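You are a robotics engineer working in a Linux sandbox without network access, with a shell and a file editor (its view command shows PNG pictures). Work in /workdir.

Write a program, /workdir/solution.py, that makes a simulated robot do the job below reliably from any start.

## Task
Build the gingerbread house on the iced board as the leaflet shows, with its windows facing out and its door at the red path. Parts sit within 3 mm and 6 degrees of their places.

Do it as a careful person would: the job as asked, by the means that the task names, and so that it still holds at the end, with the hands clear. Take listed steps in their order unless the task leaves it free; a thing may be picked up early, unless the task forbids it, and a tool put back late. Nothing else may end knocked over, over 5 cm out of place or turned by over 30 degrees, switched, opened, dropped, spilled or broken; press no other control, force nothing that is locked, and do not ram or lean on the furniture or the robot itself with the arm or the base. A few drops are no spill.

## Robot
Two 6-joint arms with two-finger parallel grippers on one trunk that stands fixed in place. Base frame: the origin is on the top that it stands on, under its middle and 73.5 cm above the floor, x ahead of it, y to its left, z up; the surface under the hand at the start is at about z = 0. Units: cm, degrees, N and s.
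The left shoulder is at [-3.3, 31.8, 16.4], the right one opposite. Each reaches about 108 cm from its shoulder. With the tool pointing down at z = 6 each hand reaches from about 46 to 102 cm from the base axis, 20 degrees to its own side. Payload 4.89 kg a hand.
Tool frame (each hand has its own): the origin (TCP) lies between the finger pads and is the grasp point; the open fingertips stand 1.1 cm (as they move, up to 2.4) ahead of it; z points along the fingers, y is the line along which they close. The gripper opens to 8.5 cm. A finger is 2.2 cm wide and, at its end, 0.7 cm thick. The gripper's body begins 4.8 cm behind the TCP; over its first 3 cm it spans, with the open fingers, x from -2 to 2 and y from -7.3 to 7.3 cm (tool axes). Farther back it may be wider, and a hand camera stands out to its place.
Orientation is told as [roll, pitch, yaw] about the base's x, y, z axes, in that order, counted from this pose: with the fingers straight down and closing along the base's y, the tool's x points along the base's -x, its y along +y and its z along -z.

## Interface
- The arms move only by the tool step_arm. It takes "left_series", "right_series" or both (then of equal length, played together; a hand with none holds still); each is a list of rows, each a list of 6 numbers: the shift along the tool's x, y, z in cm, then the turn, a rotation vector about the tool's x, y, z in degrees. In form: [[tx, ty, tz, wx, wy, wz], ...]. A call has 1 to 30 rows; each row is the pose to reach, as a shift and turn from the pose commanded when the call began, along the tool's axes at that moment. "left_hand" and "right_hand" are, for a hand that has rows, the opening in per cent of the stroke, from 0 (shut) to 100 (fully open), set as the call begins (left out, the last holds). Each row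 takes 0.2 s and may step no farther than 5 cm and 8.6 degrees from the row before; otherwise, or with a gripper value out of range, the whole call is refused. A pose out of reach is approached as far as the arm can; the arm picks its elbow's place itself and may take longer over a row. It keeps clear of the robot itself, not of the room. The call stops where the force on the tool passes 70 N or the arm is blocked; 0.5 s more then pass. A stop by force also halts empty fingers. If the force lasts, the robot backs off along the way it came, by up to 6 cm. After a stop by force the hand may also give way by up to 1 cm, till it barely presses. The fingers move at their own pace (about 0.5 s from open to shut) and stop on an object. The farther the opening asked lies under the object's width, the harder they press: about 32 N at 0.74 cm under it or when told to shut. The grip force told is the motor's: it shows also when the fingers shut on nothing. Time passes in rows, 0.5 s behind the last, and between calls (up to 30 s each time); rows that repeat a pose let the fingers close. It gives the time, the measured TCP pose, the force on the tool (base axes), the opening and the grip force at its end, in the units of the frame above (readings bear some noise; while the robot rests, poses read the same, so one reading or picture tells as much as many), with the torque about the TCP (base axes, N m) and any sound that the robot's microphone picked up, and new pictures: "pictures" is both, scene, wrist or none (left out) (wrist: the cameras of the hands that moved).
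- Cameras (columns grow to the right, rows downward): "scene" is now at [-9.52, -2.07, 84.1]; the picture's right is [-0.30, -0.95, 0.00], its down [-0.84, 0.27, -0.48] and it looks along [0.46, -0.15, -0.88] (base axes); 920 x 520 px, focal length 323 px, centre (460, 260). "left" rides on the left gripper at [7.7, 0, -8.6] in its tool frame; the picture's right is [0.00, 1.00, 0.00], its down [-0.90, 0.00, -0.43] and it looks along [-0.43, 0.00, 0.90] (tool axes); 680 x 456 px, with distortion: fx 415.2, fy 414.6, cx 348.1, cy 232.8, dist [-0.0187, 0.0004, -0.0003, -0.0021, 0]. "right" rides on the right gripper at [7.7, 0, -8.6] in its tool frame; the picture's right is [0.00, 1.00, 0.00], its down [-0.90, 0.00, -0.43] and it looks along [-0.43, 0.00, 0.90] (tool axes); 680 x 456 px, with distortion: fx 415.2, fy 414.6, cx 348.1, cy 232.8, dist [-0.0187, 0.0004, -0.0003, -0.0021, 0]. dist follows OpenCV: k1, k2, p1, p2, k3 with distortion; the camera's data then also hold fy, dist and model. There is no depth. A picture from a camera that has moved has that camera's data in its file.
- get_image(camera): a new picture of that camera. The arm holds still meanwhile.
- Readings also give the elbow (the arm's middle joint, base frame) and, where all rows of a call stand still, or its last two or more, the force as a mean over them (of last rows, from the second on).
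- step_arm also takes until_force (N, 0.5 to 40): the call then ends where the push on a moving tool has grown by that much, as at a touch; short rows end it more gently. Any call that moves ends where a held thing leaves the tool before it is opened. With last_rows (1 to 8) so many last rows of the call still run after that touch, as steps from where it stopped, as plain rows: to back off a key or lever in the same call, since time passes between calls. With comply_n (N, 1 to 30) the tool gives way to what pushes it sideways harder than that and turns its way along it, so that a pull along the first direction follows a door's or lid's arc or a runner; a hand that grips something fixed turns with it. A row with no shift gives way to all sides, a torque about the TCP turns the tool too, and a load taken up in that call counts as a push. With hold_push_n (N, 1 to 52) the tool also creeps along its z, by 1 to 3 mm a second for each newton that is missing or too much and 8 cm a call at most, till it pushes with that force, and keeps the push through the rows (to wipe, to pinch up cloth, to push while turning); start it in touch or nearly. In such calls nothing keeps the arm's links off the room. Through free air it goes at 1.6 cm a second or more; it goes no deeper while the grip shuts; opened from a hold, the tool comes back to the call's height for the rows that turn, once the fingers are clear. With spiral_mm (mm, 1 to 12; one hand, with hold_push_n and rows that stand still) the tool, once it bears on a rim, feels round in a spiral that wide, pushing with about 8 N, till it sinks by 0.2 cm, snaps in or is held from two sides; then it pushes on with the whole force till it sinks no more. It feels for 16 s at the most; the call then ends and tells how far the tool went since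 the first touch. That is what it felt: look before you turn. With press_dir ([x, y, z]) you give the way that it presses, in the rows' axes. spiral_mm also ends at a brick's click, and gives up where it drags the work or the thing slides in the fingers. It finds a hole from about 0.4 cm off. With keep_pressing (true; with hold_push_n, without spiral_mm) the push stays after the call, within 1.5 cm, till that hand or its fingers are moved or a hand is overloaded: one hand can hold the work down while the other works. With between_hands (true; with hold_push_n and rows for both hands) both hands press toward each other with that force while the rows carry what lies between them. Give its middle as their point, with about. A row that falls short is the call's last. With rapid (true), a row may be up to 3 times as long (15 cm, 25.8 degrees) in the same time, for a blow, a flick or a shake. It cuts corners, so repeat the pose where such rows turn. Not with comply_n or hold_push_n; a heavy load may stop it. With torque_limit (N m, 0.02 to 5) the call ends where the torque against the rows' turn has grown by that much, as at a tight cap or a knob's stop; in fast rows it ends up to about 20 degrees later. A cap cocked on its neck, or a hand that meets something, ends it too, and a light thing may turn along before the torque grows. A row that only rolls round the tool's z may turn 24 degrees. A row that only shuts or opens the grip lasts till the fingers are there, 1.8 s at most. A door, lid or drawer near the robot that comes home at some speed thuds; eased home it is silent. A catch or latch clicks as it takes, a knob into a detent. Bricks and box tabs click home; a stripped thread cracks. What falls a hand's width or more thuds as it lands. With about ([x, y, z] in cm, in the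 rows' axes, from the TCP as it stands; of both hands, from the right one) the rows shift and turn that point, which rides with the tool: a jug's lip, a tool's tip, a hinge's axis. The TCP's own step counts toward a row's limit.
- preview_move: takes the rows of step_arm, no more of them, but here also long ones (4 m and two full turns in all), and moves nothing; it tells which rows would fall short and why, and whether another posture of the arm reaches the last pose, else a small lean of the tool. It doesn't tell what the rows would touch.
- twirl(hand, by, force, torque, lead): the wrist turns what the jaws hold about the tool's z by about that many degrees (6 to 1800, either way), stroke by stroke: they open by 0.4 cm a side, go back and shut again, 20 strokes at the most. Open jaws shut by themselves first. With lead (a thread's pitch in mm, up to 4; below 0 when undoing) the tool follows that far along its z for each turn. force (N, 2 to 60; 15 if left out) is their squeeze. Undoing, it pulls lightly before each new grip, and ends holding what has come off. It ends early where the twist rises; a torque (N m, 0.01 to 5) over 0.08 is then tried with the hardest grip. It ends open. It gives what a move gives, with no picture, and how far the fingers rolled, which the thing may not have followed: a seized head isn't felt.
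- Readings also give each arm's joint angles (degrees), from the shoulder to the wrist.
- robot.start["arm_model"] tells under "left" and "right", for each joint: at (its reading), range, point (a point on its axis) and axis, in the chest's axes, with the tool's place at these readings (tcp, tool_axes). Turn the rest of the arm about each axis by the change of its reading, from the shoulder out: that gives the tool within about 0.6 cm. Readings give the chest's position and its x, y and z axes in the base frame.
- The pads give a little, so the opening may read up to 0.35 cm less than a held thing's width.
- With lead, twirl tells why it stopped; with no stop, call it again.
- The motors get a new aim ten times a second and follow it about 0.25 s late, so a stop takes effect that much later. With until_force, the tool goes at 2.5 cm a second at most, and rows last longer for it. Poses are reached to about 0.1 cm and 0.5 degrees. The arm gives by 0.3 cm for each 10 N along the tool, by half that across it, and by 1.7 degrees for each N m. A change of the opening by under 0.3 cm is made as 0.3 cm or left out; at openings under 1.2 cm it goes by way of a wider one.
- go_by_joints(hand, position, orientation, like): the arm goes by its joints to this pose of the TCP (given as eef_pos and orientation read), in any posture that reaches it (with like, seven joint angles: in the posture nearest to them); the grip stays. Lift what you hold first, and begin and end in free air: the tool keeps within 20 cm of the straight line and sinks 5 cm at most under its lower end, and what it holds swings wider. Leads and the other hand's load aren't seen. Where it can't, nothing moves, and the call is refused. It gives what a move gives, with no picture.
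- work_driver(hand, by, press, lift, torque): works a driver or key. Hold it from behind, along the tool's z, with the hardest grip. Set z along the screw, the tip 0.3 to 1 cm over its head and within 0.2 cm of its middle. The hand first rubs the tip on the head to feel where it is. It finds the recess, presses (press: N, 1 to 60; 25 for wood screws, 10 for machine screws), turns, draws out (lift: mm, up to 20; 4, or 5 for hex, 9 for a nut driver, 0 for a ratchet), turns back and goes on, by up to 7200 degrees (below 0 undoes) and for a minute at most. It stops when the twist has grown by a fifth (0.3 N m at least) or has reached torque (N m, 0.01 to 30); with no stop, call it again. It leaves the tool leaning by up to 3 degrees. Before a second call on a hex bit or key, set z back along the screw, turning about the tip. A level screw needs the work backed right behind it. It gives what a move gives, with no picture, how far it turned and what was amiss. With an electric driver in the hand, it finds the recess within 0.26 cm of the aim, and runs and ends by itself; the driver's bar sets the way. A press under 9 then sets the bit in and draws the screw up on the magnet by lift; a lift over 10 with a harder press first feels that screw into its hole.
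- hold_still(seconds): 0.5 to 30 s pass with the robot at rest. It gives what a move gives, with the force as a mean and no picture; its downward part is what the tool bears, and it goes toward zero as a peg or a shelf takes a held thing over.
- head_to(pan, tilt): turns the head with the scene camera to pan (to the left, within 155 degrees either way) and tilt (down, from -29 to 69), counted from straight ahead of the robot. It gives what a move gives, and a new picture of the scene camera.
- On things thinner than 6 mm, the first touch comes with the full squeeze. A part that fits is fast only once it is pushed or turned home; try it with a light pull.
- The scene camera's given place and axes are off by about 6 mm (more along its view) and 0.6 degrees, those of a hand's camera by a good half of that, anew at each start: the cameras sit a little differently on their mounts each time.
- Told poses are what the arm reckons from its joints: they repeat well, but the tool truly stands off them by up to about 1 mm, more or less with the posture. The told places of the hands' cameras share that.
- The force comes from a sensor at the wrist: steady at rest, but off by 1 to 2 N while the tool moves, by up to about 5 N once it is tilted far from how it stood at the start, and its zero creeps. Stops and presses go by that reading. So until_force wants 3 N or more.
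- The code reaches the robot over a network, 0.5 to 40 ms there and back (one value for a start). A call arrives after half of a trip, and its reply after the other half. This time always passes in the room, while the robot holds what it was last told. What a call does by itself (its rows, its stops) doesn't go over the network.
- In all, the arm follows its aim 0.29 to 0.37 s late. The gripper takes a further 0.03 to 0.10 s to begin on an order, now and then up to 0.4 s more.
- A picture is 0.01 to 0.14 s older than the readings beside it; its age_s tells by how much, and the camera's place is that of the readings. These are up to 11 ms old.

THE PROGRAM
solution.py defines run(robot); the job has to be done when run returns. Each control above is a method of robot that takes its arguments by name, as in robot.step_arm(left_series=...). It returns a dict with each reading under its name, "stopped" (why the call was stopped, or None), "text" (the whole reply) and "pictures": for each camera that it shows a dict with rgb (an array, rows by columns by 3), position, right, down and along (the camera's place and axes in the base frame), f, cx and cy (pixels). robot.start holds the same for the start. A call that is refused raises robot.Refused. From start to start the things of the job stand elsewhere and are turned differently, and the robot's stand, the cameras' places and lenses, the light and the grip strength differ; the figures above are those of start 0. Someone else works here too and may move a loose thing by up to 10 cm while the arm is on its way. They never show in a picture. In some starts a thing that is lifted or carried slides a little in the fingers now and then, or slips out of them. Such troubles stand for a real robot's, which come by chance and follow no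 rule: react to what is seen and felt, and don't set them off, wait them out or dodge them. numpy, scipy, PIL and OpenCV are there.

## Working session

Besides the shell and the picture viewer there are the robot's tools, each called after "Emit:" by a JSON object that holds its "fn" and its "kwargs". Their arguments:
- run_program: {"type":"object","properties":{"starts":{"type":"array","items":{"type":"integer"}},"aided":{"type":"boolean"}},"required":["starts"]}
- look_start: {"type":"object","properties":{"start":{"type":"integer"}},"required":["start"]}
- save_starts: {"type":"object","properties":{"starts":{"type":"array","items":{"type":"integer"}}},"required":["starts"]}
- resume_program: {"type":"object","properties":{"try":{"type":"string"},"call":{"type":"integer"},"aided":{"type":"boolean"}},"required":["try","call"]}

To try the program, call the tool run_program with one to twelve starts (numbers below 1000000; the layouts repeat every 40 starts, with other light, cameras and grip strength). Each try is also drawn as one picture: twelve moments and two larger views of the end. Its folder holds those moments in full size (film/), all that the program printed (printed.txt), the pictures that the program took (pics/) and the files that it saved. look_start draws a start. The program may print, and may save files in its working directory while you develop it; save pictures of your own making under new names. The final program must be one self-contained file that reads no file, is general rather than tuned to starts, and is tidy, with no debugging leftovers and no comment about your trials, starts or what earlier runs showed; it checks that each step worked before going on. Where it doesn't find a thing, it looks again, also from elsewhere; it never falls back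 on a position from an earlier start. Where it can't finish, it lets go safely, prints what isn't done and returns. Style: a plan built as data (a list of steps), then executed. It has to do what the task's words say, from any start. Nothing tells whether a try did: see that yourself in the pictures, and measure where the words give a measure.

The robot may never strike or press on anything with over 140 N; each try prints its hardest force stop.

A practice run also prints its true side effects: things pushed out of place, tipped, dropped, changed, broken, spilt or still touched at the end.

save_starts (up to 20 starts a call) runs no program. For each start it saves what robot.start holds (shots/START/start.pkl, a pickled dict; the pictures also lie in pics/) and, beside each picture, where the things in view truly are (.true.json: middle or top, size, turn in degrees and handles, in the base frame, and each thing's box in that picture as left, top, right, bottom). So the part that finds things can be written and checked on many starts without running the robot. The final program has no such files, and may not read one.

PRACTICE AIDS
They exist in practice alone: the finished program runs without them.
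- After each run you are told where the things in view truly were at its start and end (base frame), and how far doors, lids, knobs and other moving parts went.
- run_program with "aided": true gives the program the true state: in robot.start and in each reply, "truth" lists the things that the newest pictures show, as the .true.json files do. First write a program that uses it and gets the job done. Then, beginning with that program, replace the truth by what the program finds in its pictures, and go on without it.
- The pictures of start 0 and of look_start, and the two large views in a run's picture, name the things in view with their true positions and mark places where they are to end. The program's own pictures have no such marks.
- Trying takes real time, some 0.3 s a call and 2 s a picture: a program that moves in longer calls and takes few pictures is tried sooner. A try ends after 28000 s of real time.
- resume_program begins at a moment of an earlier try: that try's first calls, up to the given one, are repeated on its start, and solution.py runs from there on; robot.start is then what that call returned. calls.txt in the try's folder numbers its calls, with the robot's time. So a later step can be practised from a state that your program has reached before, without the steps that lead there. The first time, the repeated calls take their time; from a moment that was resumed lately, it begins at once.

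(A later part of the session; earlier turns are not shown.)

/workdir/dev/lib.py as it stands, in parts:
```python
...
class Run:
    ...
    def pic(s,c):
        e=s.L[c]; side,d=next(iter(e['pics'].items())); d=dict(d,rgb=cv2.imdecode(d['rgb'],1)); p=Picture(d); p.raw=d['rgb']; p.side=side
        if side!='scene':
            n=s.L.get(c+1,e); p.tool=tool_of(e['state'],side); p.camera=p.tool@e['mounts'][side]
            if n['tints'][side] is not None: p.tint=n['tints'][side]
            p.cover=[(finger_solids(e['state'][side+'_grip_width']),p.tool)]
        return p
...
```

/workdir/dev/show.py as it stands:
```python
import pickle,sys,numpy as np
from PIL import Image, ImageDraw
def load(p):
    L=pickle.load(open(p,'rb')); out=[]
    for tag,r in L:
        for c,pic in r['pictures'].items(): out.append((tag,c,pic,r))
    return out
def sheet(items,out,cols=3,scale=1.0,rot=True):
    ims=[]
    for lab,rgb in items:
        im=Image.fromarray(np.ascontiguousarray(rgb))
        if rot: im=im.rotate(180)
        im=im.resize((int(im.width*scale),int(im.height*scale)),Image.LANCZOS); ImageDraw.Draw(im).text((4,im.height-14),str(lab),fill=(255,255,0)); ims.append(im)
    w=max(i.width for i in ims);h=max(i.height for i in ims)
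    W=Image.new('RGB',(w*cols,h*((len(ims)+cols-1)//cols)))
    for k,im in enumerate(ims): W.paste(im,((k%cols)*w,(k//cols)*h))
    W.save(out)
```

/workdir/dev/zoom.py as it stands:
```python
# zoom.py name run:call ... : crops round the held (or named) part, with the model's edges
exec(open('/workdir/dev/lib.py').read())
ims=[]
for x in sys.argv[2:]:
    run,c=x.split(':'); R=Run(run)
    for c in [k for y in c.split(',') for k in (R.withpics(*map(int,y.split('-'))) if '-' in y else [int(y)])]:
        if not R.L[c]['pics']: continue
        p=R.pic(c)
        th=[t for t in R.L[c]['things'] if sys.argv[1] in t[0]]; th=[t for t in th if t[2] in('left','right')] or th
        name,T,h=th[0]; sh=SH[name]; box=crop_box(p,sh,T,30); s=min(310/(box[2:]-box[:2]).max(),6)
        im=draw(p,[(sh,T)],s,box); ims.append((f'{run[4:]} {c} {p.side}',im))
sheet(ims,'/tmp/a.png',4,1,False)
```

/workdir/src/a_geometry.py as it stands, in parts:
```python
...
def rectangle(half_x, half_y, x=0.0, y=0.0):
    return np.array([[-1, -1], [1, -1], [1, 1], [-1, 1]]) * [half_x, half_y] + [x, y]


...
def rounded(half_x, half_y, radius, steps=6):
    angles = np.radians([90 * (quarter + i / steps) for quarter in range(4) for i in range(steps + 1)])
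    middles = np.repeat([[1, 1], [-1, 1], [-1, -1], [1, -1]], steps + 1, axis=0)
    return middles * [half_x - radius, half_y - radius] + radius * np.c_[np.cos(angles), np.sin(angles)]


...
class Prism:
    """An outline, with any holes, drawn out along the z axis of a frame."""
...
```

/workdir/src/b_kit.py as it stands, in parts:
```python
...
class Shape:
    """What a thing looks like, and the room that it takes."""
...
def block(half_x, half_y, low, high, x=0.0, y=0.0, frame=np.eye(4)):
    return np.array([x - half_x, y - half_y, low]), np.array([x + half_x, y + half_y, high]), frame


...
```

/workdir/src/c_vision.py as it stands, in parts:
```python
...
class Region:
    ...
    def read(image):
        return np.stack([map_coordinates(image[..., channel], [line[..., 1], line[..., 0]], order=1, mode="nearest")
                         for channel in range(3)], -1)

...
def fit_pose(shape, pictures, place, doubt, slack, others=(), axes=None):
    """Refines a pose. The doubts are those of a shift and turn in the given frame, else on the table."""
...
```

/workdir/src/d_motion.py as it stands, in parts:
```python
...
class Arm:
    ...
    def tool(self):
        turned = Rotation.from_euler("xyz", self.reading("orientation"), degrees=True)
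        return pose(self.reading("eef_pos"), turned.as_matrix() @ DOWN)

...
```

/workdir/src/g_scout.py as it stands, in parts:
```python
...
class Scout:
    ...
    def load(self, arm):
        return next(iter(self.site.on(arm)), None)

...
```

View /workdir/runs/038_start33/film.png

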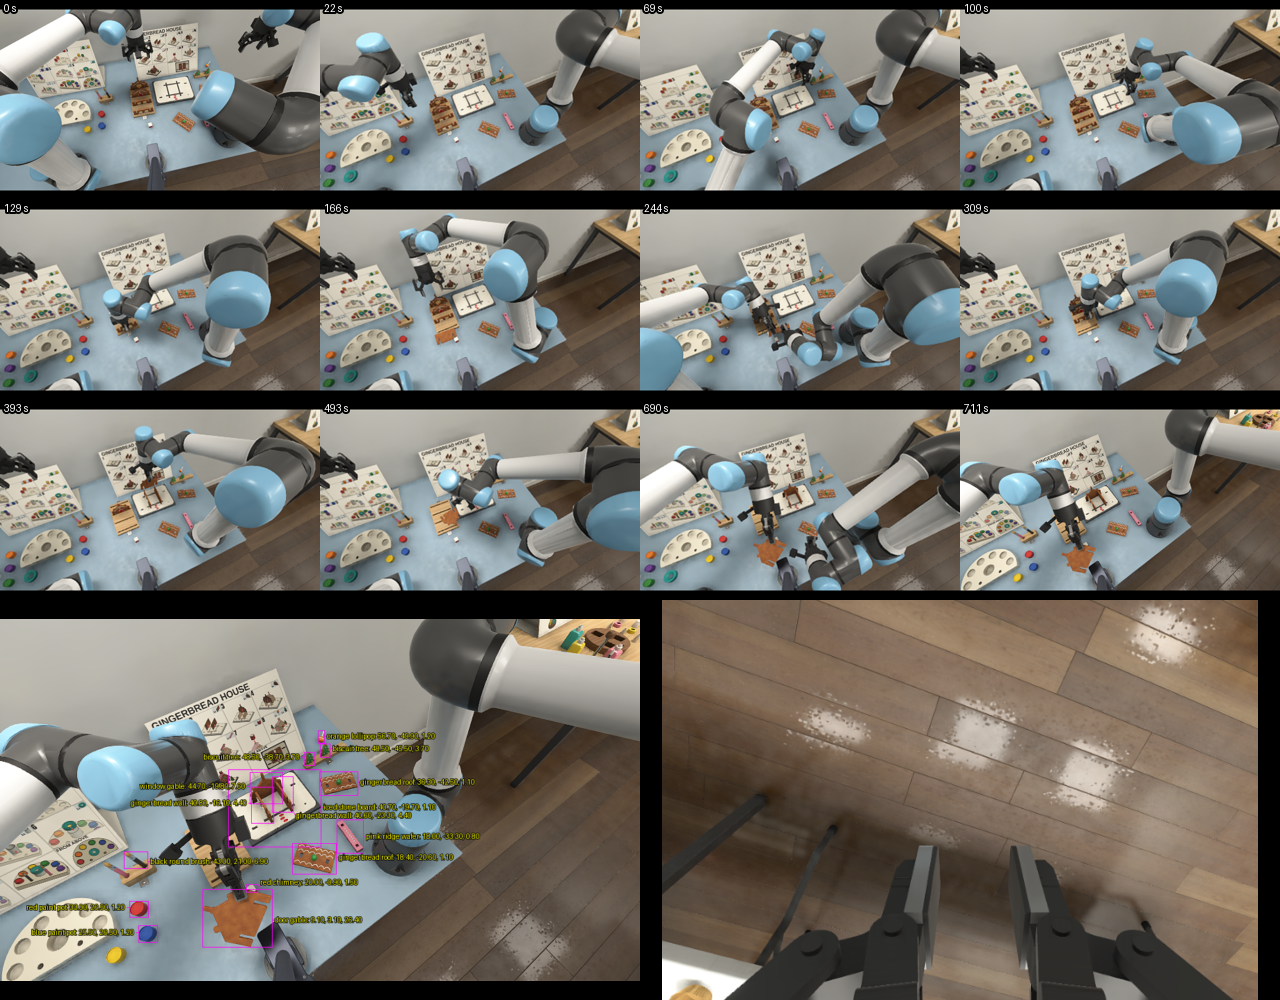

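```bash
cd /workdir && python dev/zoom.py chimney 038_start29:257,259,260,261 && grep -n "Move(.*chimney" runs/038_start29/trace.txt | cut -c1-170 | head -3; sed -n 1,200p src/c_vision.py
```

```text
438:  [198 566s] choose chimney -> (Move(4.01 right chimney <19.65,-30.03,-0.00 h7.4 t0.0> grasp2.0<0.67,0.00,3.12 h180.0 t30.0> to chimney<43.95,-35.94,12.43 h-89.8 t0.2
459:  [205 586s] choose chimney -> (Move(3.64 right chimney <19.61,-30.14,0.00 h7.8 t0.0> grasp2.0<0.67,0.00,3.12 h180.0 t30.0> to chimney<43.95,-35.94,12.43 h-89.8 t0.2>
480:  [211 600s] choose chimney -> (Move(3.64 right chimney <19.60,-30.14,0.00 h7.6 t0.0> grasp2.0<0.67,0.00,3.12 h180.0 t30.0> to chimney<43.95,-35.94,12.43 h-89.8 t0.2>


# -------------------------------------------------------------------- vision

PALETTE = np.array(list(COLOURS.values()))
SPREAD = np.array([0.45, 0.1, 0.1])       # how much brightness, redness and blueness vary


class Picture:
    """A picture without distortion, and the camera that took it."""

    def __init__(self, data):
        self.lens = np.array([[data["f"], 0, data["cx"]], [0, data.get("fy", data["f"]), data["cy"]], [0, 0, 1]])
        axes = np.c_[data["right"], data["down"], data["along"]]
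        self.camera = pose(data["position"], Rotation.from_matrix(axes).as_matrix())
        self.rgb = cv2.undistort(np.asarray(data["rgb"], np.float32), self.lens, data.get("dist", np.zeros(5)))
        self.size = np.array(self.rgb.shape[1::-1])
        red, green, blue = np.log(cv2.GaussianBlur(self.rgb, (0, 0), 0.7) + 6).transpose(2, 0, 1)
        self.tone = np.dstack([green, red - green, blue - green])
        self.table, self.tint = self.table_tone()
        self.cover = []                     # the robot's own fingers, as (solids, pose)
        self.known_chances = None

    def table_tone(self):
        """The size and the tone of the largest bluish area."""
        tones = self.tone[::4, ::4].reshape(-1, 3)
        middle = np.array([5.05, -0.13, 0.075])
        for width in (0.1, 0.07, 0.04, 0.04):
            near = (np.abs(tones - middle) < [0.7, width, width]).all(1)
            middle = np.median(tones[near], axis=0) if near.sum() > 200 else middle
        return near.sum(), middle

    def chances(self):
        """For each pixel, how likely each colour is."""
        if self.known_chances is None:
            costs = [cv2.transform(cv2.transform(self.tone, likeness(tone, self.tint)) ** 2, np.ones((1, 3)))
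                     for tone in PALETTE]
            weights = np.exp(-0.5 * np.dstack(costs))
            weights /= weights.sum(2, keepdims=True) + 1e-3
            weights[..., COLOUR["orange"]] += weights[..., COLOUR["brown"]]     # as it looks in shade
            self.known_chances = weights.astype(np.float16)
        return self.known_chances

    def pixels(self, points, camera=None):
        seen = apply(inverse(self.camera if camera is None else camera), points.reshape(-1, 3)) @ self.lens.T
        return (seen[:, :2] / np.maximum(seen[:, 2:], 1e-3)).reshape(*points.shape[:-1], 2)

    def rays(self, pixels):
        return unit(np.c_[pixels, np.ones(len(pixels))] @ np.linalg.inv(self.lens).T) @ self.camera[:3, :3].T

    def on_level(self, pixels, height):
        rays = self.rays(pixels)
        return self.camera[:3, 3] + rays * ((height - self.camera[2, 3]) / np.minimum(rays[:, 2:], -1e-3))

    def holds(self, pixels, border=3):
        return ((pixels > border) & (pixels < self.size - 1 - border)).all(-1)

    def cast(self, pixels, scene):
        """The distance, colour and index of what each pixel shows, of a scene of (solids, pose)."""
        return cast_rays(self.camera[:3, 3], self.rays(pixels), scene + self.cover)


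def cast_rays(eye, rays, scene):
    depth, colour, owner = np.full(len(rays), np.inf), np.zeros(len(rays), int), np.full(len(rays), -1)
    for index, (solids, place) in enumerate(scene):
        for solid in solids:
            frame = place @ solid.frame
            toward = apply(frame, solid.middle) - eye
            near = np.flatnonzero(toward @ toward - (rays @ toward) ** 2 < solid.radius ** 2)
            if len(near):
                back = np.linalg.inv(frame)
                ways = rays[near] @ back[:3, :3].T
                way = solid.hit(apply(back, eye), unit(ways)) / np.linalg.norm(ways, axis=1)
                first = (way < depth[near]) & (way >= 0)
                near = near[first]
                depth[near], colour[near], owner[near] = way[first], COLOUR.get(solid.colour, -1), index
    return depth, colour, owner


def likeness(tone, tint):
    """Maps a pixel's tone to its deviations from a colour; strong colours vary more, most of all in strength."""
    strength = np.linalg.norm(tone[1:])
    red, blue = tone[1:] / strength if strength else (1, 0)
    scale = np.array([[1 / 0.42, 0, 0], [0, red, blue], [0, -blue, red]])
    scale[1:] /= [[0.055 + 0.2 * strength], [0.045 + 0.09 * strength]]
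    return np.c_[scale, -scale @ (tint + tone)]


def corners(shape):
    return np.vstack([apply(frame, list(product(*zip(low, high)))) for low, high, frame in shape.blocks])


def template(picture, shape, place, others=(), count=900):
    """Points on the thing and on the table just round it, with the colours that they should show."""
    outline = picture.pixels(apply(place, corners(shape)))
    low, high = outline.min(0), outline.max(0)
    rim = np.clip(0.15 * (high - low).min(), 4, 25)
    low, high = np.maximum(low - rim, 0), np.minimum(high + rim, picture.size)
    if (high - low < 3).any():
        return np.zeros((0, 3)), np.zeros(0, int)
    step = max(0.9, np.sqrt((high - low).prod() / count))
    grid = np.stack(np.meshgrid(*(np.arange(a, b, step) for a, b in zip(low, high))), -1)
    pixels = grid.reshape(-1, 2)
    depth, colour, owner = picture.cast(pixels, [(shape.solids, place), *others])
    reach = 2 * int(np.ceil(rim / step)) + 1
    near = cv2.dilate((owner == 0).reshape(grid.shape[:2]).astype(np.uint8), np.ones((reach, reach))).ravel()
    keep = (near > 0) & (owner <= 0) & (colour >= 0)
    points = np.where(owner[keep, None] == 0,
                      picture.camera[:3, 3] + picture.rays(pixels[keep]) * np.minimum(depth[keep, None], 1e4),
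                      picture.on_level(pixels[keep], 0))
    return points, colour[keep]


def agreement(picture, points, colours, shifts=np.zeros((1, 3))):
    """From 0 to 1, how well the picture shows the template at each shift."""
    counts = np.bincount(colours, minlength=len(COLOURS))
    if counts[1:].sum() < 8:
        return np.zeros(len(shifts))
    weights = counts[colours] ** -0.5
    pixels = np.rint(picture.pixels(points + shifts[:, None])).astype(int)
    columns, rows = np.clip(pixels, 0, picture.size - 1).transpose(2, 0, 1)
    return (picture.chances()[rows, columns, colours] * picture.holds(pixels, 0)) @ weights / weights.sum()


def seeds(picture, shape, height, others, region):
    """Places in the region where the picture shows about as much of the shape's key colour as the shape has."""
    mask = (picture.chances()[..., [COLOUR[name] for name in shape.key.split()]].sum(2) > 0.4).astype(np.uint8)
    _, labels, stats, pixels = cv2.connectedComponentsWithStats(cv2.dilate(mask, np.ones((3, 3))))
    patches = np.arange(len(stats))
    if shape.area[1] == np.inf:             # its colour may run into its surroundings
        pixels = picture.pixels(region.grid(6, height))
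        pixels = pixels[picture.holds(pixels)]
        patches = labels[pixels[:, 1].astype(int), pixels[:, 0].astype(int)]
    spots = picture.on_level(pixels, height)
    scale = np.linalg.norm(spots - picture.camera[:3, 3], axis=1) / picture.lens[0, 0]
    areas = stats[patches, cv2.CC_STAT_AREA] * scale ** 2
    fitting = (patches > 0) & (areas > shape.area[0]) & (areas < shape.area[1]) & region.holds(spots)
    return spots[fitting][picture.cast(pixels[fitting], list(others))[2] < 0]


@dataclass
class Region:
    """A rectangle on the table."""
    frame: np.ndarray
    low: tuple
    high: tuple

    def holds(self, points):
        local = apply(inverse(self.frame), points)[..., :2]
        return ((local >= self.low) & (local <= self.high)).all(-1)

    def grid(self, spacing, height=0.0):
        lines = [np.arange(low + spacing / 2, high, spacing) for low, high in zip(self.low, self.high)]
        return apply(self.frame, list(product(*lines, [0]))) * [1, 1, 0] + height * Z


def search(picture, shape, rests, region, others=()):
    """Where in the region the picture may show the shape: (agreement, pose), the best first."""
    def best_near(place, span, count):
        steps = np.linspace(-span, span, 7)
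        shifts = np.array(list(product(steps, steps, [0])))
        marks = agreement(picture, *template(picture, shape, place, others, count), shifts)
        return marks.max(), pose(shifts[marks.argmax()]) @ place

    rough, found, size = [], [], min(np.ptp(corners(shape), axis=0).max(), 25)
    for spot in seeds(picture, shape, apply(rests[0], shape.spot)[2], others, region):
        tries = [best_near(shift(*(spot - apply(place, shape.spot))[:2]) @ place, 0.3 + size / 9, 400)
                 for place in rests]
        rough += sorted(tries, key=lambda pair: -pair[0])[:4]
    for mark, place in sorted(rough, key=lambda pair: -pair[0])[:12]:
        for scale in (1, 0.5, 0.25) if mark > 0.25 else ():
            pivot = pose(apply(place, shape.spot))
            mark, place = max((best_near(pivot @ turn(Z, yaw * scale) @ inverse(pivot) @ place,
                                         scale * (0.2 + size / 18), 900) for yaw in (0, -7, 7)),
                              key=lambda pair: pair[0])
        found.append((mark, place))
    return sorted(found, key=lambda pair: -pair[0])


def borders(picture, shape, place, others, outline=False):
    """The thing's edges that part two colours in this view, or also all its outline: points, pixels, normals, colours."""
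    eye = picture.camera[:3, 3]
    spacing = 5 * np.linalg.norm(apply(place, shape.spot) - eye) / picture.lens[0, 0]
    points, along = [], []
    for solid in shape.solids:
        if solid.sharp:
            spots, ways = solid.edges(apply(inverse(place @ solid.frame), eye), spacing)
            points.append(apply(solid.frame, spots))
            along.append(ways @ solid.frame[:3, :3].T)
    points, along = np.vstack(points), np.vstack(along)
    pixels = picture.pixels(apply(place, points))
    normals = unit(picture.pixels(apply(place, points + 0.01 * along)) - pixels)[:, ::-1] * [1, -1]
    scene = [(shape.solids, place), *others]
    keep = picture.holds(pixels, 6)
    keep[keep] = (picture.cast(pixels[keep], scene)[0]
                  > np.linalg.norm(apply(place, points[keep]) - eye, axis=1) - 0.03)
    points, pixels, normals = points[keep], pixels[keep], normals[keep]
    probes = pixels + np.array([-2.2, -0.2, 0.2, 2.2])[:, None, None] * normals
    _, colours, owners = np.reshape(picture.cast(probes.reshape(-1, 2), scene), (3, 4, -1))
```

View /tmp/a.png

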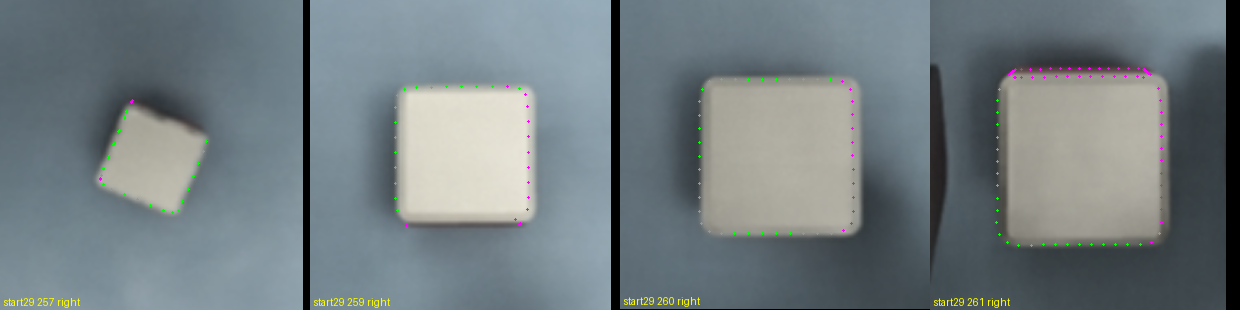

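```bash
cd /workdir && cat src/b_kit.py | sed -n 1,190p
```

```text
# ------------------------------------------------------------------- the kit

# Each colour's brightness, redness and blueness: logarithms, counted from the table's.
COLOURS = {
    "table": (-0.15, 0, 0), "white": (0.2, 0.15, -0.135), "dark": (-0.95, 0.07, -0.05),
    "brown": (-0.7, 0.55, -0.51), "wood": (-0.2, 0.31, -0.36), "pink": (-0.25, 0.52, 0.04),
    "red": (-1.15, 0.85, -0.08), "green": (-0.45, -0.38, -0.66), "orange": (-0.15, 0.65, -1.0),
    "yellow": (-0.35, 0.38, -0.95),
}
COLOUR = {name: index for index, name in enumerate(COLOURS)}

UPRIGHT = turn(X, 90)               # stands an outline on its foot, its face toward -y
SLOPE = 40.0                        # of the roof
APEX = 5.0 + 5.4 * np.tan(np.radians(SLOPE))
FLOOR = 1.4                         # height of the grooves' floor
TAB = 4.08                          # from a gable's apex to the middle of its tabs
KNOB = -0.31                        # from a roof's middle to its holes and knob, toward the eave
STICK = 4.3                         # from the lollipop's middle to its tip


@dataclass(eq=False)
class Shape:
    """What a thing looks like, and the room that it takes."""
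    solids: list
    key: str                        # the colours to seek it by
    spot: tuple                     # the middle of those colours
    area: tuple                     # the least and most of them that a view from above shows
    blocks: list                    # (low corner, high corner, frame) of boxes that hold it
    period: float = 360             # it looks the same after this turn about z


def block(half_x, half_y, low, high, x=0.0, y=0.0, frame=np.eye(4)):
    return np.array([x - half_x, y - half_y, low]), np.array([x + half_x, y + half_y, high]), frame


def plate(colour, loops, half=0.3, sharp=True):
    return Prism(colour, loops, -half, half, UPRIGHT, sharp)


def icing(colour, outline, height=0.04):
    """A picture on the face of an upright plate."""
    return Prism(colour, [outline], 0.3, 0.3 + height, UPRIGHT, sharp=False)


def window(half, x, z):
    return [icing("white", rectangle(half, half, x, z), 0.06),
            icing("yellow", rectangle(half - 0.17, half - 0.17, x, z), 0.07)]


def ribbon(points, half):
    points = np.asarray(points, float)
    along = unit(np.gradient(points, axis=0))
    return np.vstack([points + along[:, ::-1] * [half, -half], (points - along[:, ::-1] * [half, -half])[::-1]])


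def slope_frame(side):
    """On a gable's slope at its tab: x down the slope, z out of it."""
    return turn(Z, 90 - 90 * side) @ shift(z=APEX) @ turn(Y, SLOPE) @ shift(x=TAB)


def wall_shape():
    outline = mirrored([(5.8, 0), (5.8, 6), (4.5, 6), (4.35, 5.7), (4.35, 2.77), (3.65, 2.77),
                        (3.65, 5.7), (3.5, 6)])
    solids = [plate("brown", [outline]), icing("white", rectangle(3.25, 0.15, 0, 1.3), 0.1),
              *window(0.97, -1.7, 3.25), *window(0.97, 1.7, 3.25)]
    return Shape(solids, "brown", (0, 0, 3), (5, 150), [block(5.8, 0.3, 0, 6)])


def gable_shape(height, front):
    tab = apply(slope_frame(1), [(0.6, 0, 0), (0.6, 0, 0.75), (0.37, 0, 1), (-0.37, 0, 1),
                                 (-0.6, 0, 0.75), (-0.6, 0, 0)])[:, ::2]
    outline = mirrored([(3.1, 0), (3.25, 0.35), (3.25, 2.8), (3.95, 2.8), (3.95, 0.35), (4.1, 0), (5.4, 0),
                        (5.4, 5), *map(tuple, tab), (0.3, APEX - 0.25), (0.3, height - 0.2), (0.15, height)])
    trim = icing("white", ribbon([(-4.1, 5), (0, 8.5), (4.1, 5)], 0.2), 0.1)
    blocks = [block(5.4, 0.3, 0, 5), block(0.3, 0.3, 5, height)]
    for side in (1, -1):
        blocks += [block(3.5, 0.3, -4, 0, -0.55, frame=slope_frame(side)),
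                   block(0.6, 0.3, 0, 1, frame=slope_frame(side))]
    return Shape([plate("brown", [outline]), trim, *front], "brown", (0, 0, 4), (5, 200), blocks)


def roof_shape():
    holes = [rectangle(0.68, 0.41, KNOB, y) for y in (-4, 4)]
    along = np.linspace(-5.45, 5.45, 25)
    wave = 0.7 * np.abs(np.sin(along * np.pi / 1.817))
    solids = [Prism("brown", [rectangle(3.4, 5.78), *holes], 0, 0.6),
              Prism("green", [ellipse(0.78, 0.78, KNOB, corners=10)], 0.6, 1.6, sharp=False),
              Ball("green", 0.74, (KNOB, 0, 1.5), sharp=False)]
    solids += [Prism("white", [ribbon(np.c_[x + wave, along], 0.09)], 0.6, 0.74, sharp=False)
               for x in (-2.66, 0.94, 2.34)]
    blocks = [block(3.4, 5.8, 0, 0.6), block(0.8, 0.8, 0.6, 2.2, KNOB)]
    return Shape(solids, "green", (KNOB, 0, 1.5), (0.8, 9), blocks)


def wafer_shape():
    solids = [Prism("pink", [rectangle(1.1, 5.6), rectangle(0.4, 0.4, 0, 4), rectangle(0.4, 0.4, 0, -4)], 0, 1.5)]
    solids += [Ball("white", 0.22, (0, 0.8 * i, 1.5), sharp=False) for i in range(-3, 4)]
    return Shape(solids, "pink", (0, 0, 1), (6, 70), [block(1.1, 5.6, 0, 1.5)], 180)


def chimney_shape():
    solids = [Prism("red", [rectangle(1, 1)], 0, 2.6), Prism("white", [rounded(1.03, 1.03, 0.2, 2)], 2.6, 2.95)]
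    return Shape(solids, "red pink", (0, 0, 1.2), (0.4, 16), [block(1, 1, 0, 3)], 90)


def tree_shape():
    crown = [(2.1, 1.35), (1.05, 3.15), (1.65, 3.15), (0.62, 4.8), (1.2, 4.8), (0, 6.6)]
    solids = [plate("brown", [mirrored([(0.8, 0), (0.8, 1.35), *crown])], 0.31)]
    solids += [Prism("green", [mirrored(crown)], face - 0.001, face + 0.001, UPRIGHT, sharp=False) for face in (-0.31, 0.31)]
    blocks = [block(2.1, 0.3, 1.35, 3.5), block(1.3, 0.3, 0, 6.6)]
    return Shape(solids, "green", (0, 0, 3.3), (1, 25), blocks, 180)


def lollipop_shape():
    solids = [Ball("orange", 1.15), Prism("white", [ellipse(1.15, 1.15)], -0.15, 0.19),
              Prism("white", [ellipse(0.22, 0.22, corners=10)], -STICK, -1)]
    return Shape(solids, "orange", (0, 0, 0), (0.8, 12), [block(0.9, 0.9, -1, 1), block(0.25, 0.25, -STICK, -1)])


def board_shape():
    half = 0.4
    quarter = [(3.6 - half, 4 + half), (3.6 - half, 5.875), (3.6 + half, 5.875), (3.6 + half, 4 + half),
               (5.53, 4 + half), (5.53, 4 - half), (3.6 + half, 4 - half)]
    grooves = mirrored(quarter + [(x, -y) for x, y in reversed(quarter)])
    loops = [rounded(11.8, 8.3, 2), grooves, rectangle(3.6 - half, 4 - half), rectangle(0.885, half, -9, -4.5),
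             rectangle(0.885, half, 9, 3), ellipse(0.29, 0.29, 8.5, -5.8, 8)]
    solids = [Prism("dark", [rectangle(12.5, 9)], 0, FLOOR, sharp=False), Prism("white", loops, 2.02, 2.08),
              Prism(None, loops, FLOOR, 2.02, sharp=False)]       # the icing's sides may be light or in shade
    solids += [Prism("red", [ellipse(0.81, 0.455, x, y)], 2.08, 2.14)
               for x, y in ((0, -5.2), (-0.3, -6.4), (0.2, -7.6))]
    return Shape(solids, "white", (0, 0, 2), (100, np.inf), [block(12.5, 9, 0, 2.1)])


def leaflet_shape():
    lean = shift(y=-9.65) @ turn(X, -27)
    solids = [Prism("white", [rectangle(21, 0.15, 0, 0.15)], 0, 29.7, lean)]
    blocks = [block(21, 0.3, 0, 29.7, y=0.3, frame=lean), block(21, 9.65, 0, 0.4),
              block(21, 5, 0, 18, y=4.65), block(21, 7, 0, 9, y=2.65)]
    return Shape(solids, "white", tuple(apply(lean, (0, 0, 4))), (150, np.inf), blocks)


def rack_shape(outline, holes, key, spot, area):
    solids = [Prism("wood", [outline, *holes], 0.4, 1.6), Prism("wood", [outline], 0, 0.4)]
    return Shape(solids, key, spot, area, [block(*outline.max(0), 0, 1.6)])


def loaded(holder, contents):
    """The shape of a rack or the board with parts, given as (shape, pose), on it."""
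    whole = replace(holder, solids=list(holder.solids), blocks=list(holder.blocks))
    for shape, place in contents:
        whole.blocks += [(low, high, place @ frame) for low, high, frame in shape.blocks]
        for solid in shape.solids:
            whole.solids.append(copy(solid))
            whole.solids[-1].frame = place @ solid.frame
    return whole


WALL, ROOF, WAFER, CHIMNEY = wall_shape(), roof_shape(), wafer_shape(), chimney_shape()
TREE, LOLLIPOP, BOARD, LEAFLET = tree_shape(), lollipop_shape(), board_shape(), leaflet_shape()
SMALL = TREE, LOLLIPOP              # the fingers hide most of these
ARCH = mirrored([(1, 0), (1, 0.68), (0.85, 0.85), (0.5, 0.97), (0, 1)])
DOOR_GABLE = gable_shape(11.0, [icing("white", ARCH * [1.42, 3.9] + [0, 0.85], 0.06),
                                icing("red", ARCH * [1.22, 3.72] + [0, 0.85], 0.07),
                                icing("white", ellipse(0.6, 0.6, 0, 6.3, 8), 0.06)])
WINDOW_GABLE = gable_shape(12.3, window(1.5, 0, 4.15))
PLATE_RACK = rack_shape(rounded(6.6, 10.5, 0.5, 2), [rectangle(6, 0.4, 0, y) for y in (-9, -3, 3, 9)],
                        "brown wood", (0, 0, 2), (15, np.inf))
TREE_RACK = rack_shape(rounded(8.9, 1.5, 0.5, 2), [rectangle(0.9, 0.37, x) for x in (0, -6.8)],
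                       "green", (0, 0, 3.7), (1, 25))


def finger_solids(width):
    """The fingers as the hand's camera sees them, drawn a little large."""
    tip, pad = fingertip(width) + 0.25, width / 2
    outline = np.array([(pad - 0.05, tip), (pad + 1, tip), (pad + 1.7, tip - 0.6), (pad + 1.7, tip - 4),
                        (pad + 3.8, tip - 4.2), (8, -8), (pad - 0.05, -8)])
    knuckle = np.array([(pad + 0.1, tip - 4), (pad + 3.8, tip - 4.2), (8, -8), (0, -8), (0, -5),
                        (min(pad, 1.5), -5)])
    sideways = pose(axes=np.c_[Y, Z, X])
    return [Prism(None, [loop * [side, 1]], -half, half, sideways)
            for side in (1, -1) for loop, half in ((outline, 1.3), (knuckle, 2.0))]


def fingertip(width):
    """How far the fingertips stand ahead of the TCP at this opening."""
    return np.interp(width, [0, 2.1, 4.2, 6.4, 8.5], [2.45, 2.45, 2.25, 1.85, 1.15])
```

```bash
cd /workdir && sed -n 200,345p src/c_vision.py; grep -h -i -A12 '"red chimney"' shots/29/pics/*.true.json | head -30; python - <<'E'
import json,glob
for f in glob.glob('/workdir/shots/29/pics/*.true.json')[:1]:
    T=json.load(open(f)); T=T['things'] if isinstance(T,dict) else T
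    for t in T: print({k:v for k,v in t.items() if k in('name','size')})
E
```

```text
    def parted(far_a, a, b, far_b):
        return (a != b) & (a == far_a) & (b == far_b)

    keep = (parted(*colours) | outline & parted(*owners == 0)) & (colours.min(0) >= 0)
    return points[keep], pixels[keep], normals[keep], *colours[1:3, keep].astype(int)


def find_borders(picture, pixels, normals, before, after, reach):
    """How far along its normal each border truly lies, and whether it shows at all."""
    steps = np.arange(-reach - 4, reach + 4.1, 0.5)
    line = pixels[:, None] + steps[:, None] * normals[:, None]

    def read(image):
        return np.stack([map_coordinates(image[..., channel], [line[..., 1], line[..., 0]], order=1, mode="nearest")
                         for channel in range(3)], -1)

    change = PALETTE[after] - PALETTE[before]
    probe = change / SPREAD ** 2
    tones = read(picture.tone) - (picture.tint + PALETTE[before])[:, None]
    profile = (tones * probe[:, None]).sum(2) / (change * probe).sum(1)[:, None]
    profile = uniform_filter1d(np.clip(profile, -0.4, 1.4), 3, axis=1)
    rise = (profile[:, 8:] - profile[:, :-8])[:, 4:-4]
    best = (np.minimum(rise, 1.2) - 0.25 * np.abs(steps[8:-8]) / reach).argmax(1)
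    rows, middle = np.arange(len(best)), best + 8
    window = read(picture.rgb)[rows[:, None], middle[:, None] + np.arange(-8, 9)]
    contrast = window[:, 12:15].mean(1) - window[:, 2:5].mean(1)
    slope = uniform_filter1d(((window[:, 2:] - window[:, :-2]) * contrast[:, None]).sum(2), 3, axis=1)
    peak = 3 + slope[:, 3:-3].argmax(1)
    left, top, right = (slope[rows, peak + i] for i in (-1, 0, 1))
    fine = np.clip(0.5 * (left - right) / np.minimum(left - 2 * top + right, -1e-6), -1, 1)
    return steps[middle] + 0.5 * (peak - 7 + fine), rise[rows, best] > 0.3


@dataclass
class Fit:
    values: np.ndarray
    doubt: np.ndarray               # the values' standard deviations
    share: float                    # of the expected borders, how many lie where they should
    count: int


def fit_views(shape, pictures, layout, doubt, slack, others=()):
    """Fits values, expected near zero within their doubts, so that the shape's borders match the pictures.

    layout(values) gives for each picture the thing's pose and the camera's; slack is how many cm
    the borders may be off at first.
    """
    doubt = np.maximum(np.asarray(doubt, float), 1e-4)
    values, share, count = np.zeros(len(doubt)), 0.0, 0
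    stiffness = np.diag(doubt ** -2)
    place, camera = layout(values)[0]
    reach = slack * pictures[0].lens[0, 0] / np.linalg.norm(apply(place, shape.spot) - camera[:3, 3])
    for reach in [round(reach / 1.8 ** i) for i in range(6) if reach / 1.8 ** i > 3.5] + [3, 2]:
        marks, count = [], 0
        for picture, (place, camera) in zip(pictures, layout(values)):
            picture = copy(picture)
            picture.camera = camera
            points, pixels, normals, before, after = borders(picture, shape, place, others)
            offsets, shown = find_borders(picture, pixels, normals, before, after, reach)
            marks.append((points[shown], (pixels + offsets[:, None] * normals)[shown], normals[shown]))
            count += len(points)

        def misses(trial):
            return np.concatenate([((picture.pixels(apply(place, points), camera) - goals) * normals).sum(1)
                                   for picture, (place, camera), (points, goals, normals)
                                   in zip(pictures, layout(trial), marks)])

        miss = misses(values)
        slopes = np.array([(misses(values + nudge) - miss) / 1e-3 for nudge in 1e-3 * np.eye(len(values))]).T
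        for tolerance in np.array([0.6, 0.4, 0.25, 0.25]) * reach:
            weights = 1 / (1 + (miss / tolerance) ** 2) ** 2 / (0.5 * reach) ** 2
            stiffness = slopes.T @ (slopes * weights[:, None]) + np.diag(doubt ** -2)
            values = values - np.linalg.solve(stiffness, slopes.T @ (weights * miss) + values / doubt ** 2)
            miss = misses(values)
        share = (np.abs(miss) < 1.2).sum() / max(count, 12)
    return Fit(values, np.sqrt(np.diag(np.linalg.inv(stiffness))), share, count)


def fit_pose(shape, pictures, place, doubt, slack, others=(), axes=None):
    """Refines a pose. The doubts are those of a shift and turn in the given frame, else on the table."""
    axes = pose(place[:3, 3]) if axes is None else axes
    rest = inverse(axes) @ place
    fit = fit_views(shape, pictures, lambda row: [(axes @ from_row(row) @ rest, each.camera) for each in pictures],
                    doubt, slack, others)
    return axes @ from_row(fit.values) @ rest, fit


def identify(picture, shape, rests, region, others=()):
    """The likeliest pose of the shape in the region, and from 0 to 1 how well the picture bears it out."""
    best, tried = (None, 0.0), []
    for mark, place in search(picture, shape, rests, region, others):
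        if len(tried) < 4 and mark > 0.3 and all((np.array(apart(place, old)) > (1.5, 20)).any() for old in tried):
            tried.append(place)
            best = max(best, judge(picture, shape, place, others), key=lambda pair: pair[1])
    return best


def judge(picture, shape, place, others):
    """Refines the pose of a thing on the table, and tells from 0 to 1 how well the picture bears it out."""
    slack = 0.02 * np.linalg.norm(place[:3, 3] - picture.camera[:3, 3])
    place, fit = fit_pose(shape, [picture], place, (1, 1, 0.3 * slack, 0.4, 0.4, 5), slack, others)
    mark = fit.share * agreement(picture, *template(picture, shape, place, others, 2500))[0]
    return place, mark * in_view(picture, shape, place, others) * min(1, 0.5 / fit.doubt[:2].max())


def in_view(picture, shape, place, others):
    """1 where at least half of the thing's lower outline lies in plain view, else less."""
    points = apply(place, corners(shape))
    points = points[points[:, 2] < 8]
    pixels = picture.pixels(points)
    clear = picture.cast(pixels, list(others))[0] > np.linalg.norm(points - picture.camera[:3, 3], axis=1) - 1
    return min(1.0, 2 * np.mean(picture.holds(pixels) & clear))


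def path_shown(pictures, place):
    """How much red the pictures show where a board in this pose has its path."""
    spots = Region(place, (-1.5, -8.5), (1.5, -4.5)).grid(0.25, 2.1)
    return sum(agreement(picture, spots, np.full(len(spots), COLOUR["red"]))[0] for picture in pictures)


def fit_held(shape, pictures, place, pinch, grip, others):
    """A held part's pose after any slide between the pads, and the share of its borders that bear that out."""
    doubt = np.maximum(grip.play * [0.3, 0, 0.4, 3, 5, 3], 0.06)
    rest, thinned = inverse(pinch) @ place, 0.07 / grip.width          # the pads make it look thinner

    def fit_from(start):
        def layout(row):
            squeezed = from_row(start + row[:6]) @ np.diag([1, 1 - thinned + row[6], 1, 1])
            return [(pinch @ squeezed @ rest, each.camera) for each in pictures]

        fit = fit_views(shape, pictures, layout, [*doubt, 0.02 + 0.5 * thinned], 0.6, others)
        return pinch @ from_row((start + fit.values[:6]) * grip.play) @ rest, fit.share

    best = fit_from(np.zeros(6))
    slides = (0.7, 0), (1.4, 0), (2.1, 0), (2.8, 0), (0.3, 9), (0.3, -9), (-0.6, 0)
    for z, pitch in slides if best[1] < 0.75 else ():
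        slid, share = fit_from(np.array([0, 0, z, 0, pitch, 0]))
        best = (slid, share) if share > best[1] + 0.05 else best
    return best


def crests(picture):
    """For each pixel, how much it lies on the crest of an edge, by the edge's normal: the terms xx, 2 xy and yy."""
    smooth = cv2.GaussianBlur(picture.rgb, (0, 0), 0.7)
    across, down = (cv2.Sobel(smooth, -1, *order, scale=1 / 8) for order in ((1, 0), (0, 1)))
{"time_s": 0.0, "things": [{"name": "iced stone board", "centre": [40.0, -36.0, 1.1], "size": [25.0, 18.0, 2.1], "yaw": -90.0, "tilt": 0, "foot_top_z": [0.0, 2.1], "box": [-6, -4, 114, 52]}, {"name": "gingerbread wall", "centre": [28.5, -13.5, 3.4], "size": [11.6, 0.6, 6.0], "yaw": -90.0, "tilt": 0, "foot_top_z": [0.4, 6.4]}, {"name": "gingerbread wall", "centre": [34.5, -13.5, 3.4], "size": [11.6, 0.6, 6.0], "yaw": -90.0, "tilt": 0, "foot_top_z": [0.4, 6.4]}, {"name": "door gable", "centre": [40.5, -13.5, 5.9], "size": [10.8, 0.6, 11.0], "yaw": -90.0, "tilt": 0, "foot_top_z": [0.4, 11.4]}, {"name": "window gable", "centre": [46.5, -13.5, 6.6], "size": [10.8, 0.6, 12.3], "yaw": -90.0, "tilt": 0, "foot_top_z": [0.4, 12.7], "box": [131, 7, 277, 24]}, {"name": "gingerbread roof", "centre": [13.1, -56.3, 1.1], "size": [6.8, 11.6, 2.2], "yaw": 56.0, "tilt": 0, "foot_top_z": [0.0, 2.2]}, {"name": "gingerbread roof", "centre": [30.4, -62.0, 1.1], "size": [6.8, 11.6, 2.2], "yaw": 160.0, "tilt": 0, "foot_top_z": [0.0, 2.2]}, {"name": "red chimney", "centre": [19.6, -30.1, 1.5], "size": [2.0, 2.0, 3.0], "yaw": -173.0, "tilt": 0, "foot_top_z": [0.0, 3.0]}, {"name": "biscuit tree", "centre": [48.5, -60.5, 3.7], "size": [4.2, 0.6, 6.6], "yaw": -90.0, "tilt": 0, "foot_top_z": [0.4, 7.0]}, {"name": "biscuit tree", "centre": [48.5, -53.7, 3.7], "size": [4.2,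 0.6, 6.6], "yaw": -90.0, "tilt": 0, "foot_top_z": [0.4, 7.0]}, {"name": "orange lollipop", "centre": [44.3, -65.7, 1.2], "size": [2.2, 2.2, 5.4], "yaw": 31.0, "tilt": 95, "foot_top_z": [-0.5, 2.9]}, {"name": "black round brush", "centre": [43.0, 6.0, 6.9], "size": [1.2, 1.2, 12.7], "yaw": -90.0, "tilt": 0, "foot_top_z": [0.5, 13.2]}, {"name": "pink round brush", "centre": [43.0, 11.0, 6.9], "size": [1.2, 1.2, 12.7], "yaw": -90.0, "tilt": 0, "foot_top_z": [0.5, 13.2]}, {"name": "paint set leaflet", "centre": [62.9, 30.0, 13.3], "size": [42.0, 19.3, 26.5], "yaw": -90.0, "tilt": 0, "foot_top_z": [0.0, 26.5], "box": [439, 97, 698, 443]}, {"name": "red paint pot", "centre": [33.0, 11.5, 1.2], "size": [3.6, 3.6, 2.4], "yaw": -90.0, "tilt": 0, "foot_top_z": [0.0, 2.4]}, {"name": "gingerbread leaflet", "centre": [62.8, -34.8, 13.3], "size": [42.0, 19.3, 26.5], "yaw": -89.0, "tilt": 0, "foot_top_z": [0.0, 26.5], "box": [-6, 94, 246, 439]}]}
--
{"time_s": 0.0, "things": [{"name": "iced stone board", "centre": [40.0, -36.0, 1.1], "size": [25.0, 18.0, 2.1], "yaw": -90.0, "tilt": 0, "foot_top_z": [0.0, 2.1], "box": [673, 272, 699, 340]}, {"name": "gingerbread wall", "centre": [28.5, -13.5, 3.4], "size": [11.6, 0.6, 6.0], "yaw": -90.0, "tilt": 0, "foot_top_z": [0.4, 6.4]}, {"name": "gingerbread wall", "centre": [34.5, -13.5, 3.4], "size": [11.6, 0.6, 6.0], "yaw": -90.0, "tilt": 0, "foot_top_z": [0.4, 6.4]}, {"name": "door gable", "centre": [40.5, -13.5, 5.9], "size": [10.8, 0.6, 11.0], "yaw": -90.0, "tilt": 0, "foot_top_z": [0.4, 11.4]}, {"name": "window gable", "centre": [46.5, -13.5, 6.6], "size": [10.8, 0.6, 12.3], "yaw": -90.0, "tilt": 0, "foot_top_z": [0.4, 12.7]}, {"name": "gingerbread roof", "centre": [13.1, -56.3, 1.1], "size": [6.8, 11.6, 2.2], "yaw": 56.0, "tilt": 0, "foot_top_z":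 [0.0, 2.2], "box": [643, 10, 699, 111]}, {"name": "gingerbread roof", "centre": [30.4, -62.0, 1.1], "size": [6.8, 11.6, 2.2], "yaw": 160.0, "tilt": 0, "foot_top_z": [0.0, 2.2], "box": [550, 162, 673, 248]}, {"name": "red chimney", "centre": [19.6, -30.1, 1.5], "size": [2.0, 2.0, 3.0], "yaw": -173.0, "tilt": 0, "foot_top_z": [0.0, 3.0]}, {"name": "biscuit tree", "centre": [48.5, -60.5, 3.7], "size": [4.2, 0.6, 6.6], "yaw": -90.0, "tilt": 0, "foot_top_z": [0.4, 7.0], "box": [574, 338, 616, 373]}, {"name": "biscuit tree", "centre": [48.5, -53.7, 3.7], "size": [4.2, 0.6, 6.6], "yaw": -90.0, "tilt": 0, "foot_top_z": [0.4, 7.0], "box": [626, 337, 673, 372]}, {"name": "orange lollipop", "centre": [44.3, -65.7, 1.2], "size": [2.2, 2.2, 5.4], "yaw": 31.0, "tilt": 95, "foot_top_z": [-0.5, 2.9], "box": [533, 302, 578, 326]}, {"name": "black round brush", "centre": [43.0, 6.0, 6.9], "size": [1.2, 1.2, 12.7], "yaw": -90.0, "tilt": 0, "foot_top_z": [0.5, 13.2]}, {"name": "pink round brush", "centre": [43.0, 11.0, 6.9], "size": [1.2, 1.2, 12.7], "yaw": -90.0, "tilt": 0, "foot_top_z": [0.5, 13.2]}, {"name": "paint set leaflet", "centre": [62.9, 30.0, 13.3], "size": [42.0, 19.3, 26.5], "yaw": -90.0, "tilt": 0, "foot_top_z": [0.0, 26.5]}, {"name": "red paint pot", "centre": [33.0, 11.5, 1.2], "size": [3.6, 3.6, 2.4], "yaw": -90.0, "tilt": 0, "foot_top_z": [0.0, 2.4]}, {"name": "gingerbread leaflet", "centre": [62.8, -34.8, 13.3], "size": [42.0, 19.3, 26.5], "yaw": -89.0, "tilt": 0, "foot_top_z": [0.0, 26.5], "box": [598, 360, 698, 439]}]}
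--
{"time_s": 0.0, "things": [{"name": "iced stone board", "centre": [40.0, -36.0, 1.1], "size": [25.0, 18.0, 2.1], "yaw": -90.0, "tilt": 0, "foot_top_z": [0.0, 2.1], "box": [435, 261, 537, 347]}, {"name": "gingerbread wall", "centre": [28.5, -13.5, 3.4], "size": [11.6, 0.6, 6.0], "yaw": -90.0, "tilt": 0, "foot_top_z": [0.4, 6.4], "box": [403, 350, 453, 382]}, {"name": "gingerbread wall", "centre": [34.5, -13.5, 3.4], "size": [11.6, 0.6, 6.0], "yaw": -90.0, "tilt": 0, "foot_top_z": [0.4, 6.4], "box": [394, 329, 442, 360]}, {"name": "door gable", "centre": [40.5, -13.5, 5.9], "size": [10.8, 0.6, 11.0], "yaw": -90.0, "tilt": 0, "foot_top_z": [0.4, 11.4], "box": [388, 306, 431, 339]}, {"name": "window gable", "centre": [46.5, -13.5, 6.6], "size": [10.8, 0.6, 12.3], "yaw": -90.0, "tilt": 0, "foot_top_z": [0.4, 12.7], "box": [380, 284, 422, 320]}, {"name": "gingerbread roof", "centre": [13.1, -56.3, 1.1], "size": [6.8, 11.6, 2.2], "yaw": 56.0, "tilt": 0, "foot_top_z": [0.0, 2.2]}, {"name": "gingerbread roof", "centre": [30.4, -62.0, 1.1], "size": [6.8, 11.6, 2.2], "yaw": 160.0, "tilt": 0, "foot_top_z": [0.0, 2.2], "box": [603, 284, 618, 304]}, {"name": "red chimney", "centre": [19.6, -30.1, 1.5], "size": [2.0, 2.0, 3.0], "yaw": -173.0, "tilt": 0, "foot_top_z": [0.0, 3.0], "box": [505, 366, 518, 383]}, {"name": "biscuit tree", "centre": [48.5, -60.5, 3.7], "size": [4.2, 0.6, 6.6], "yaw": -90.0, "tilt": 0, "foot_top_z": [0.4, 7.0], "box": [544, 235, 557, 251]}, {"name": "biscuit tree", "centre": [48.5, -53.7, 3.7], "size": [4.2, 0.6, 6.6], "yaw": -90.0, "tilt": 0, "foot_top_z": [0.4, 7.0], "box": [524, 242, 537, 258]}, {"name": "orange lollipop", "centre": [44.3, -65.7, 1.2], "size": [2.2, 2.2, 5.4], "yaw": 31.0, "tilt": 95, "foot_top_z": [-0.5, 2.9]}, {"name": "black round brush",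 "centre": [43.0, 6.0, 6.9], "size": [1.2, 1.2, 12.7], "yaw": -90.0, "tilt": 0, "foot_top_z": [0.5, 13.2], "box": [316, 326, 332, 352]}, {"name": "pink round brush", "centre": [43.0, 11.0, 6.9], "size": [1.2, 1.2, 12.7], "yaw": -90.0, "tilt": 0, "foot_top_z": [0.5, 13.2], "box": [292, 335, 311, 361]}, {"name": "paint set leaflet", "centre": [62.9, 30.0, 13.3], "size": [42.0, 19.3, 26.5], "yaw": -90.0, "tilt": 0, "foot_top_z": [0.0, 26.5], "box": [44, 213, 311, 384]}, {"name": "red paint pot", "centre": [33.0, 11.5, 1.2], "size": [3.6, 3.6, 2.4], "yaw": -90.0, "tilt": 0, "foot_top_z": [0.0, 2.4], "box": [306, 390, 326, 410]}, {"name": "gingerbread leaflet", "centre": [62.8, -34.8, 13.3], "size": [42.0, 19.3, 26.5], "yaw": -89.0, "tilt": 0, "foot_top_z": [0.0, 26.5], "box": [362, 144, 528, 292]}]}
{'name': 'iced stone board', 'size': [25.0, 18.0, 2.1]}
{'name': 'gingerbread wall', 'size': [11.6, 0.6, 6.0]}
{'name': 'gingerbread wall', 'size': [11.6, 0.6, 6.0]}
{'name': 'door gable', 'size': [10.8, 0.6, 11.0]}
{'name': 'window gable', 'size': [10.8, 0.6, 12.3]}
{'name': 'gingerbread roof', 'size': [6.8, 11.6, 2.2]}
{'name': 'gingerbread roof', 'size': [6.8, 11.6, 2.2]}
{'name': 'red chimney', 'size': [2.0, 2.0, 3.0]}
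{'name': 'biscuit tree', 'size': [4.2, 0.6, 6.6]}
{'name': 'biscuit tree', 'size': [4.2, 0.6, 6.6]}
{'name': 'orange lollipop', 'size': [2.2, 2.2, 5.4]}
{'name': 'black round brush', 'size': [1.2, 1.2, 12.7]}
{'name': 'pink round brush', 'size': [1.2, 1.2, 12.7]}
{'name': 'paint set leaflet', 'size': [42.0, 19.3, 26.5]}
{'name': 'red paint pot', 'size': [3.6, 3.6, 2.4]}
{'name': 'gingerbread leaflet', 'size': [42.0, 19.3, 26.5]}
```

```bash
cd /workdir && cat > dev/capfit.py <<'E'
exec(open('/workdir/dev/lib.py').read())
D=[]
for run in sorted(glob.glob('/workdir/runs/03[478]_start*')):
    try: R=Run(os.path.basename(run))
    except Exception: continue
    for c,e in R.L.items():
        if e['pics'] and 'take' in e['stack'] and 'scene' not in e['pics']:
            th=[t for t in e['things'] if 'chimney' in t[0] and t[2] is None]
            if th:
                p=R.pic(c)
                if np.linalg.norm(p.tool[:2,3]-th[0][1][:2,3])<6 and p.tool[2,3]<12 and len([d for d in D if d[0]==run])<3:
                    p.raw=None; D.append((run,c,p,th[0][1]))
    del R
print(len(D))
for half,top,r in [(1.03,2.95,.2),(1.06,2.95,.2),(1.08,2.95,.2),(1.1,2.95,.2),(1.06,3.0,.2),(1.08,3.0,.2),(1.1,3.0,.2),(1.1,2.9,.2),(1.12,2.9,.2)]:
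    sh=Shape([Prism("red", [rectangle(1, 1)], 0, 2.6), Prism("white", [rounded(half, half, r, 2)], 2.6, top)], "red pink", (0, 0, 1.2), (0.4, 16), [block(1, 1, 0, 3)], 90)
    S=np.array([fit_pose(sh,[p],T,(0.4,0.4,0.06,.2,.2,3),0.25)[1].share for _,_,p,T in D])
    print(half,top,r,S.mean().round(3),np.sort(S)[:6].round(2),flush=True)
E
python dev/capfit.py
```

```text
58
1.03 2.95 0.2 0.802 [0.3  0.45 0.52 0.59 0.64 0.68]
1.06 2.95 0.2 0.862 [0.27 0.58 0.77 0.78 0.79 0.79]
1.08 2.95 0.2 0.818 [0.2  0.71 0.71 0.71 0.72 0.73]
1.1 2.95 0.2 0.664 [0.22 0.48 0.48 0.5  0.54 0.54]
1.06 3.0 0.2 0.824 [0.21 0.59 0.73 0.74 0.75 0.76]
1.08 3.0 0.2 0.781 [0.2  0.64 0.67 0.68 0.69 0.7 ]
1.1 3.0 0.2 0.654 [0.43 0.49 0.5  0.53 0.54 0.55]
1.1 2.9 0.2 0.707 [0.19 0.48 0.52 0.56 0.57 0.58]
1.12 2.9 0.2 0.572 [0.41 0.41 0.45 0.46 0.48 0.5 ]
```

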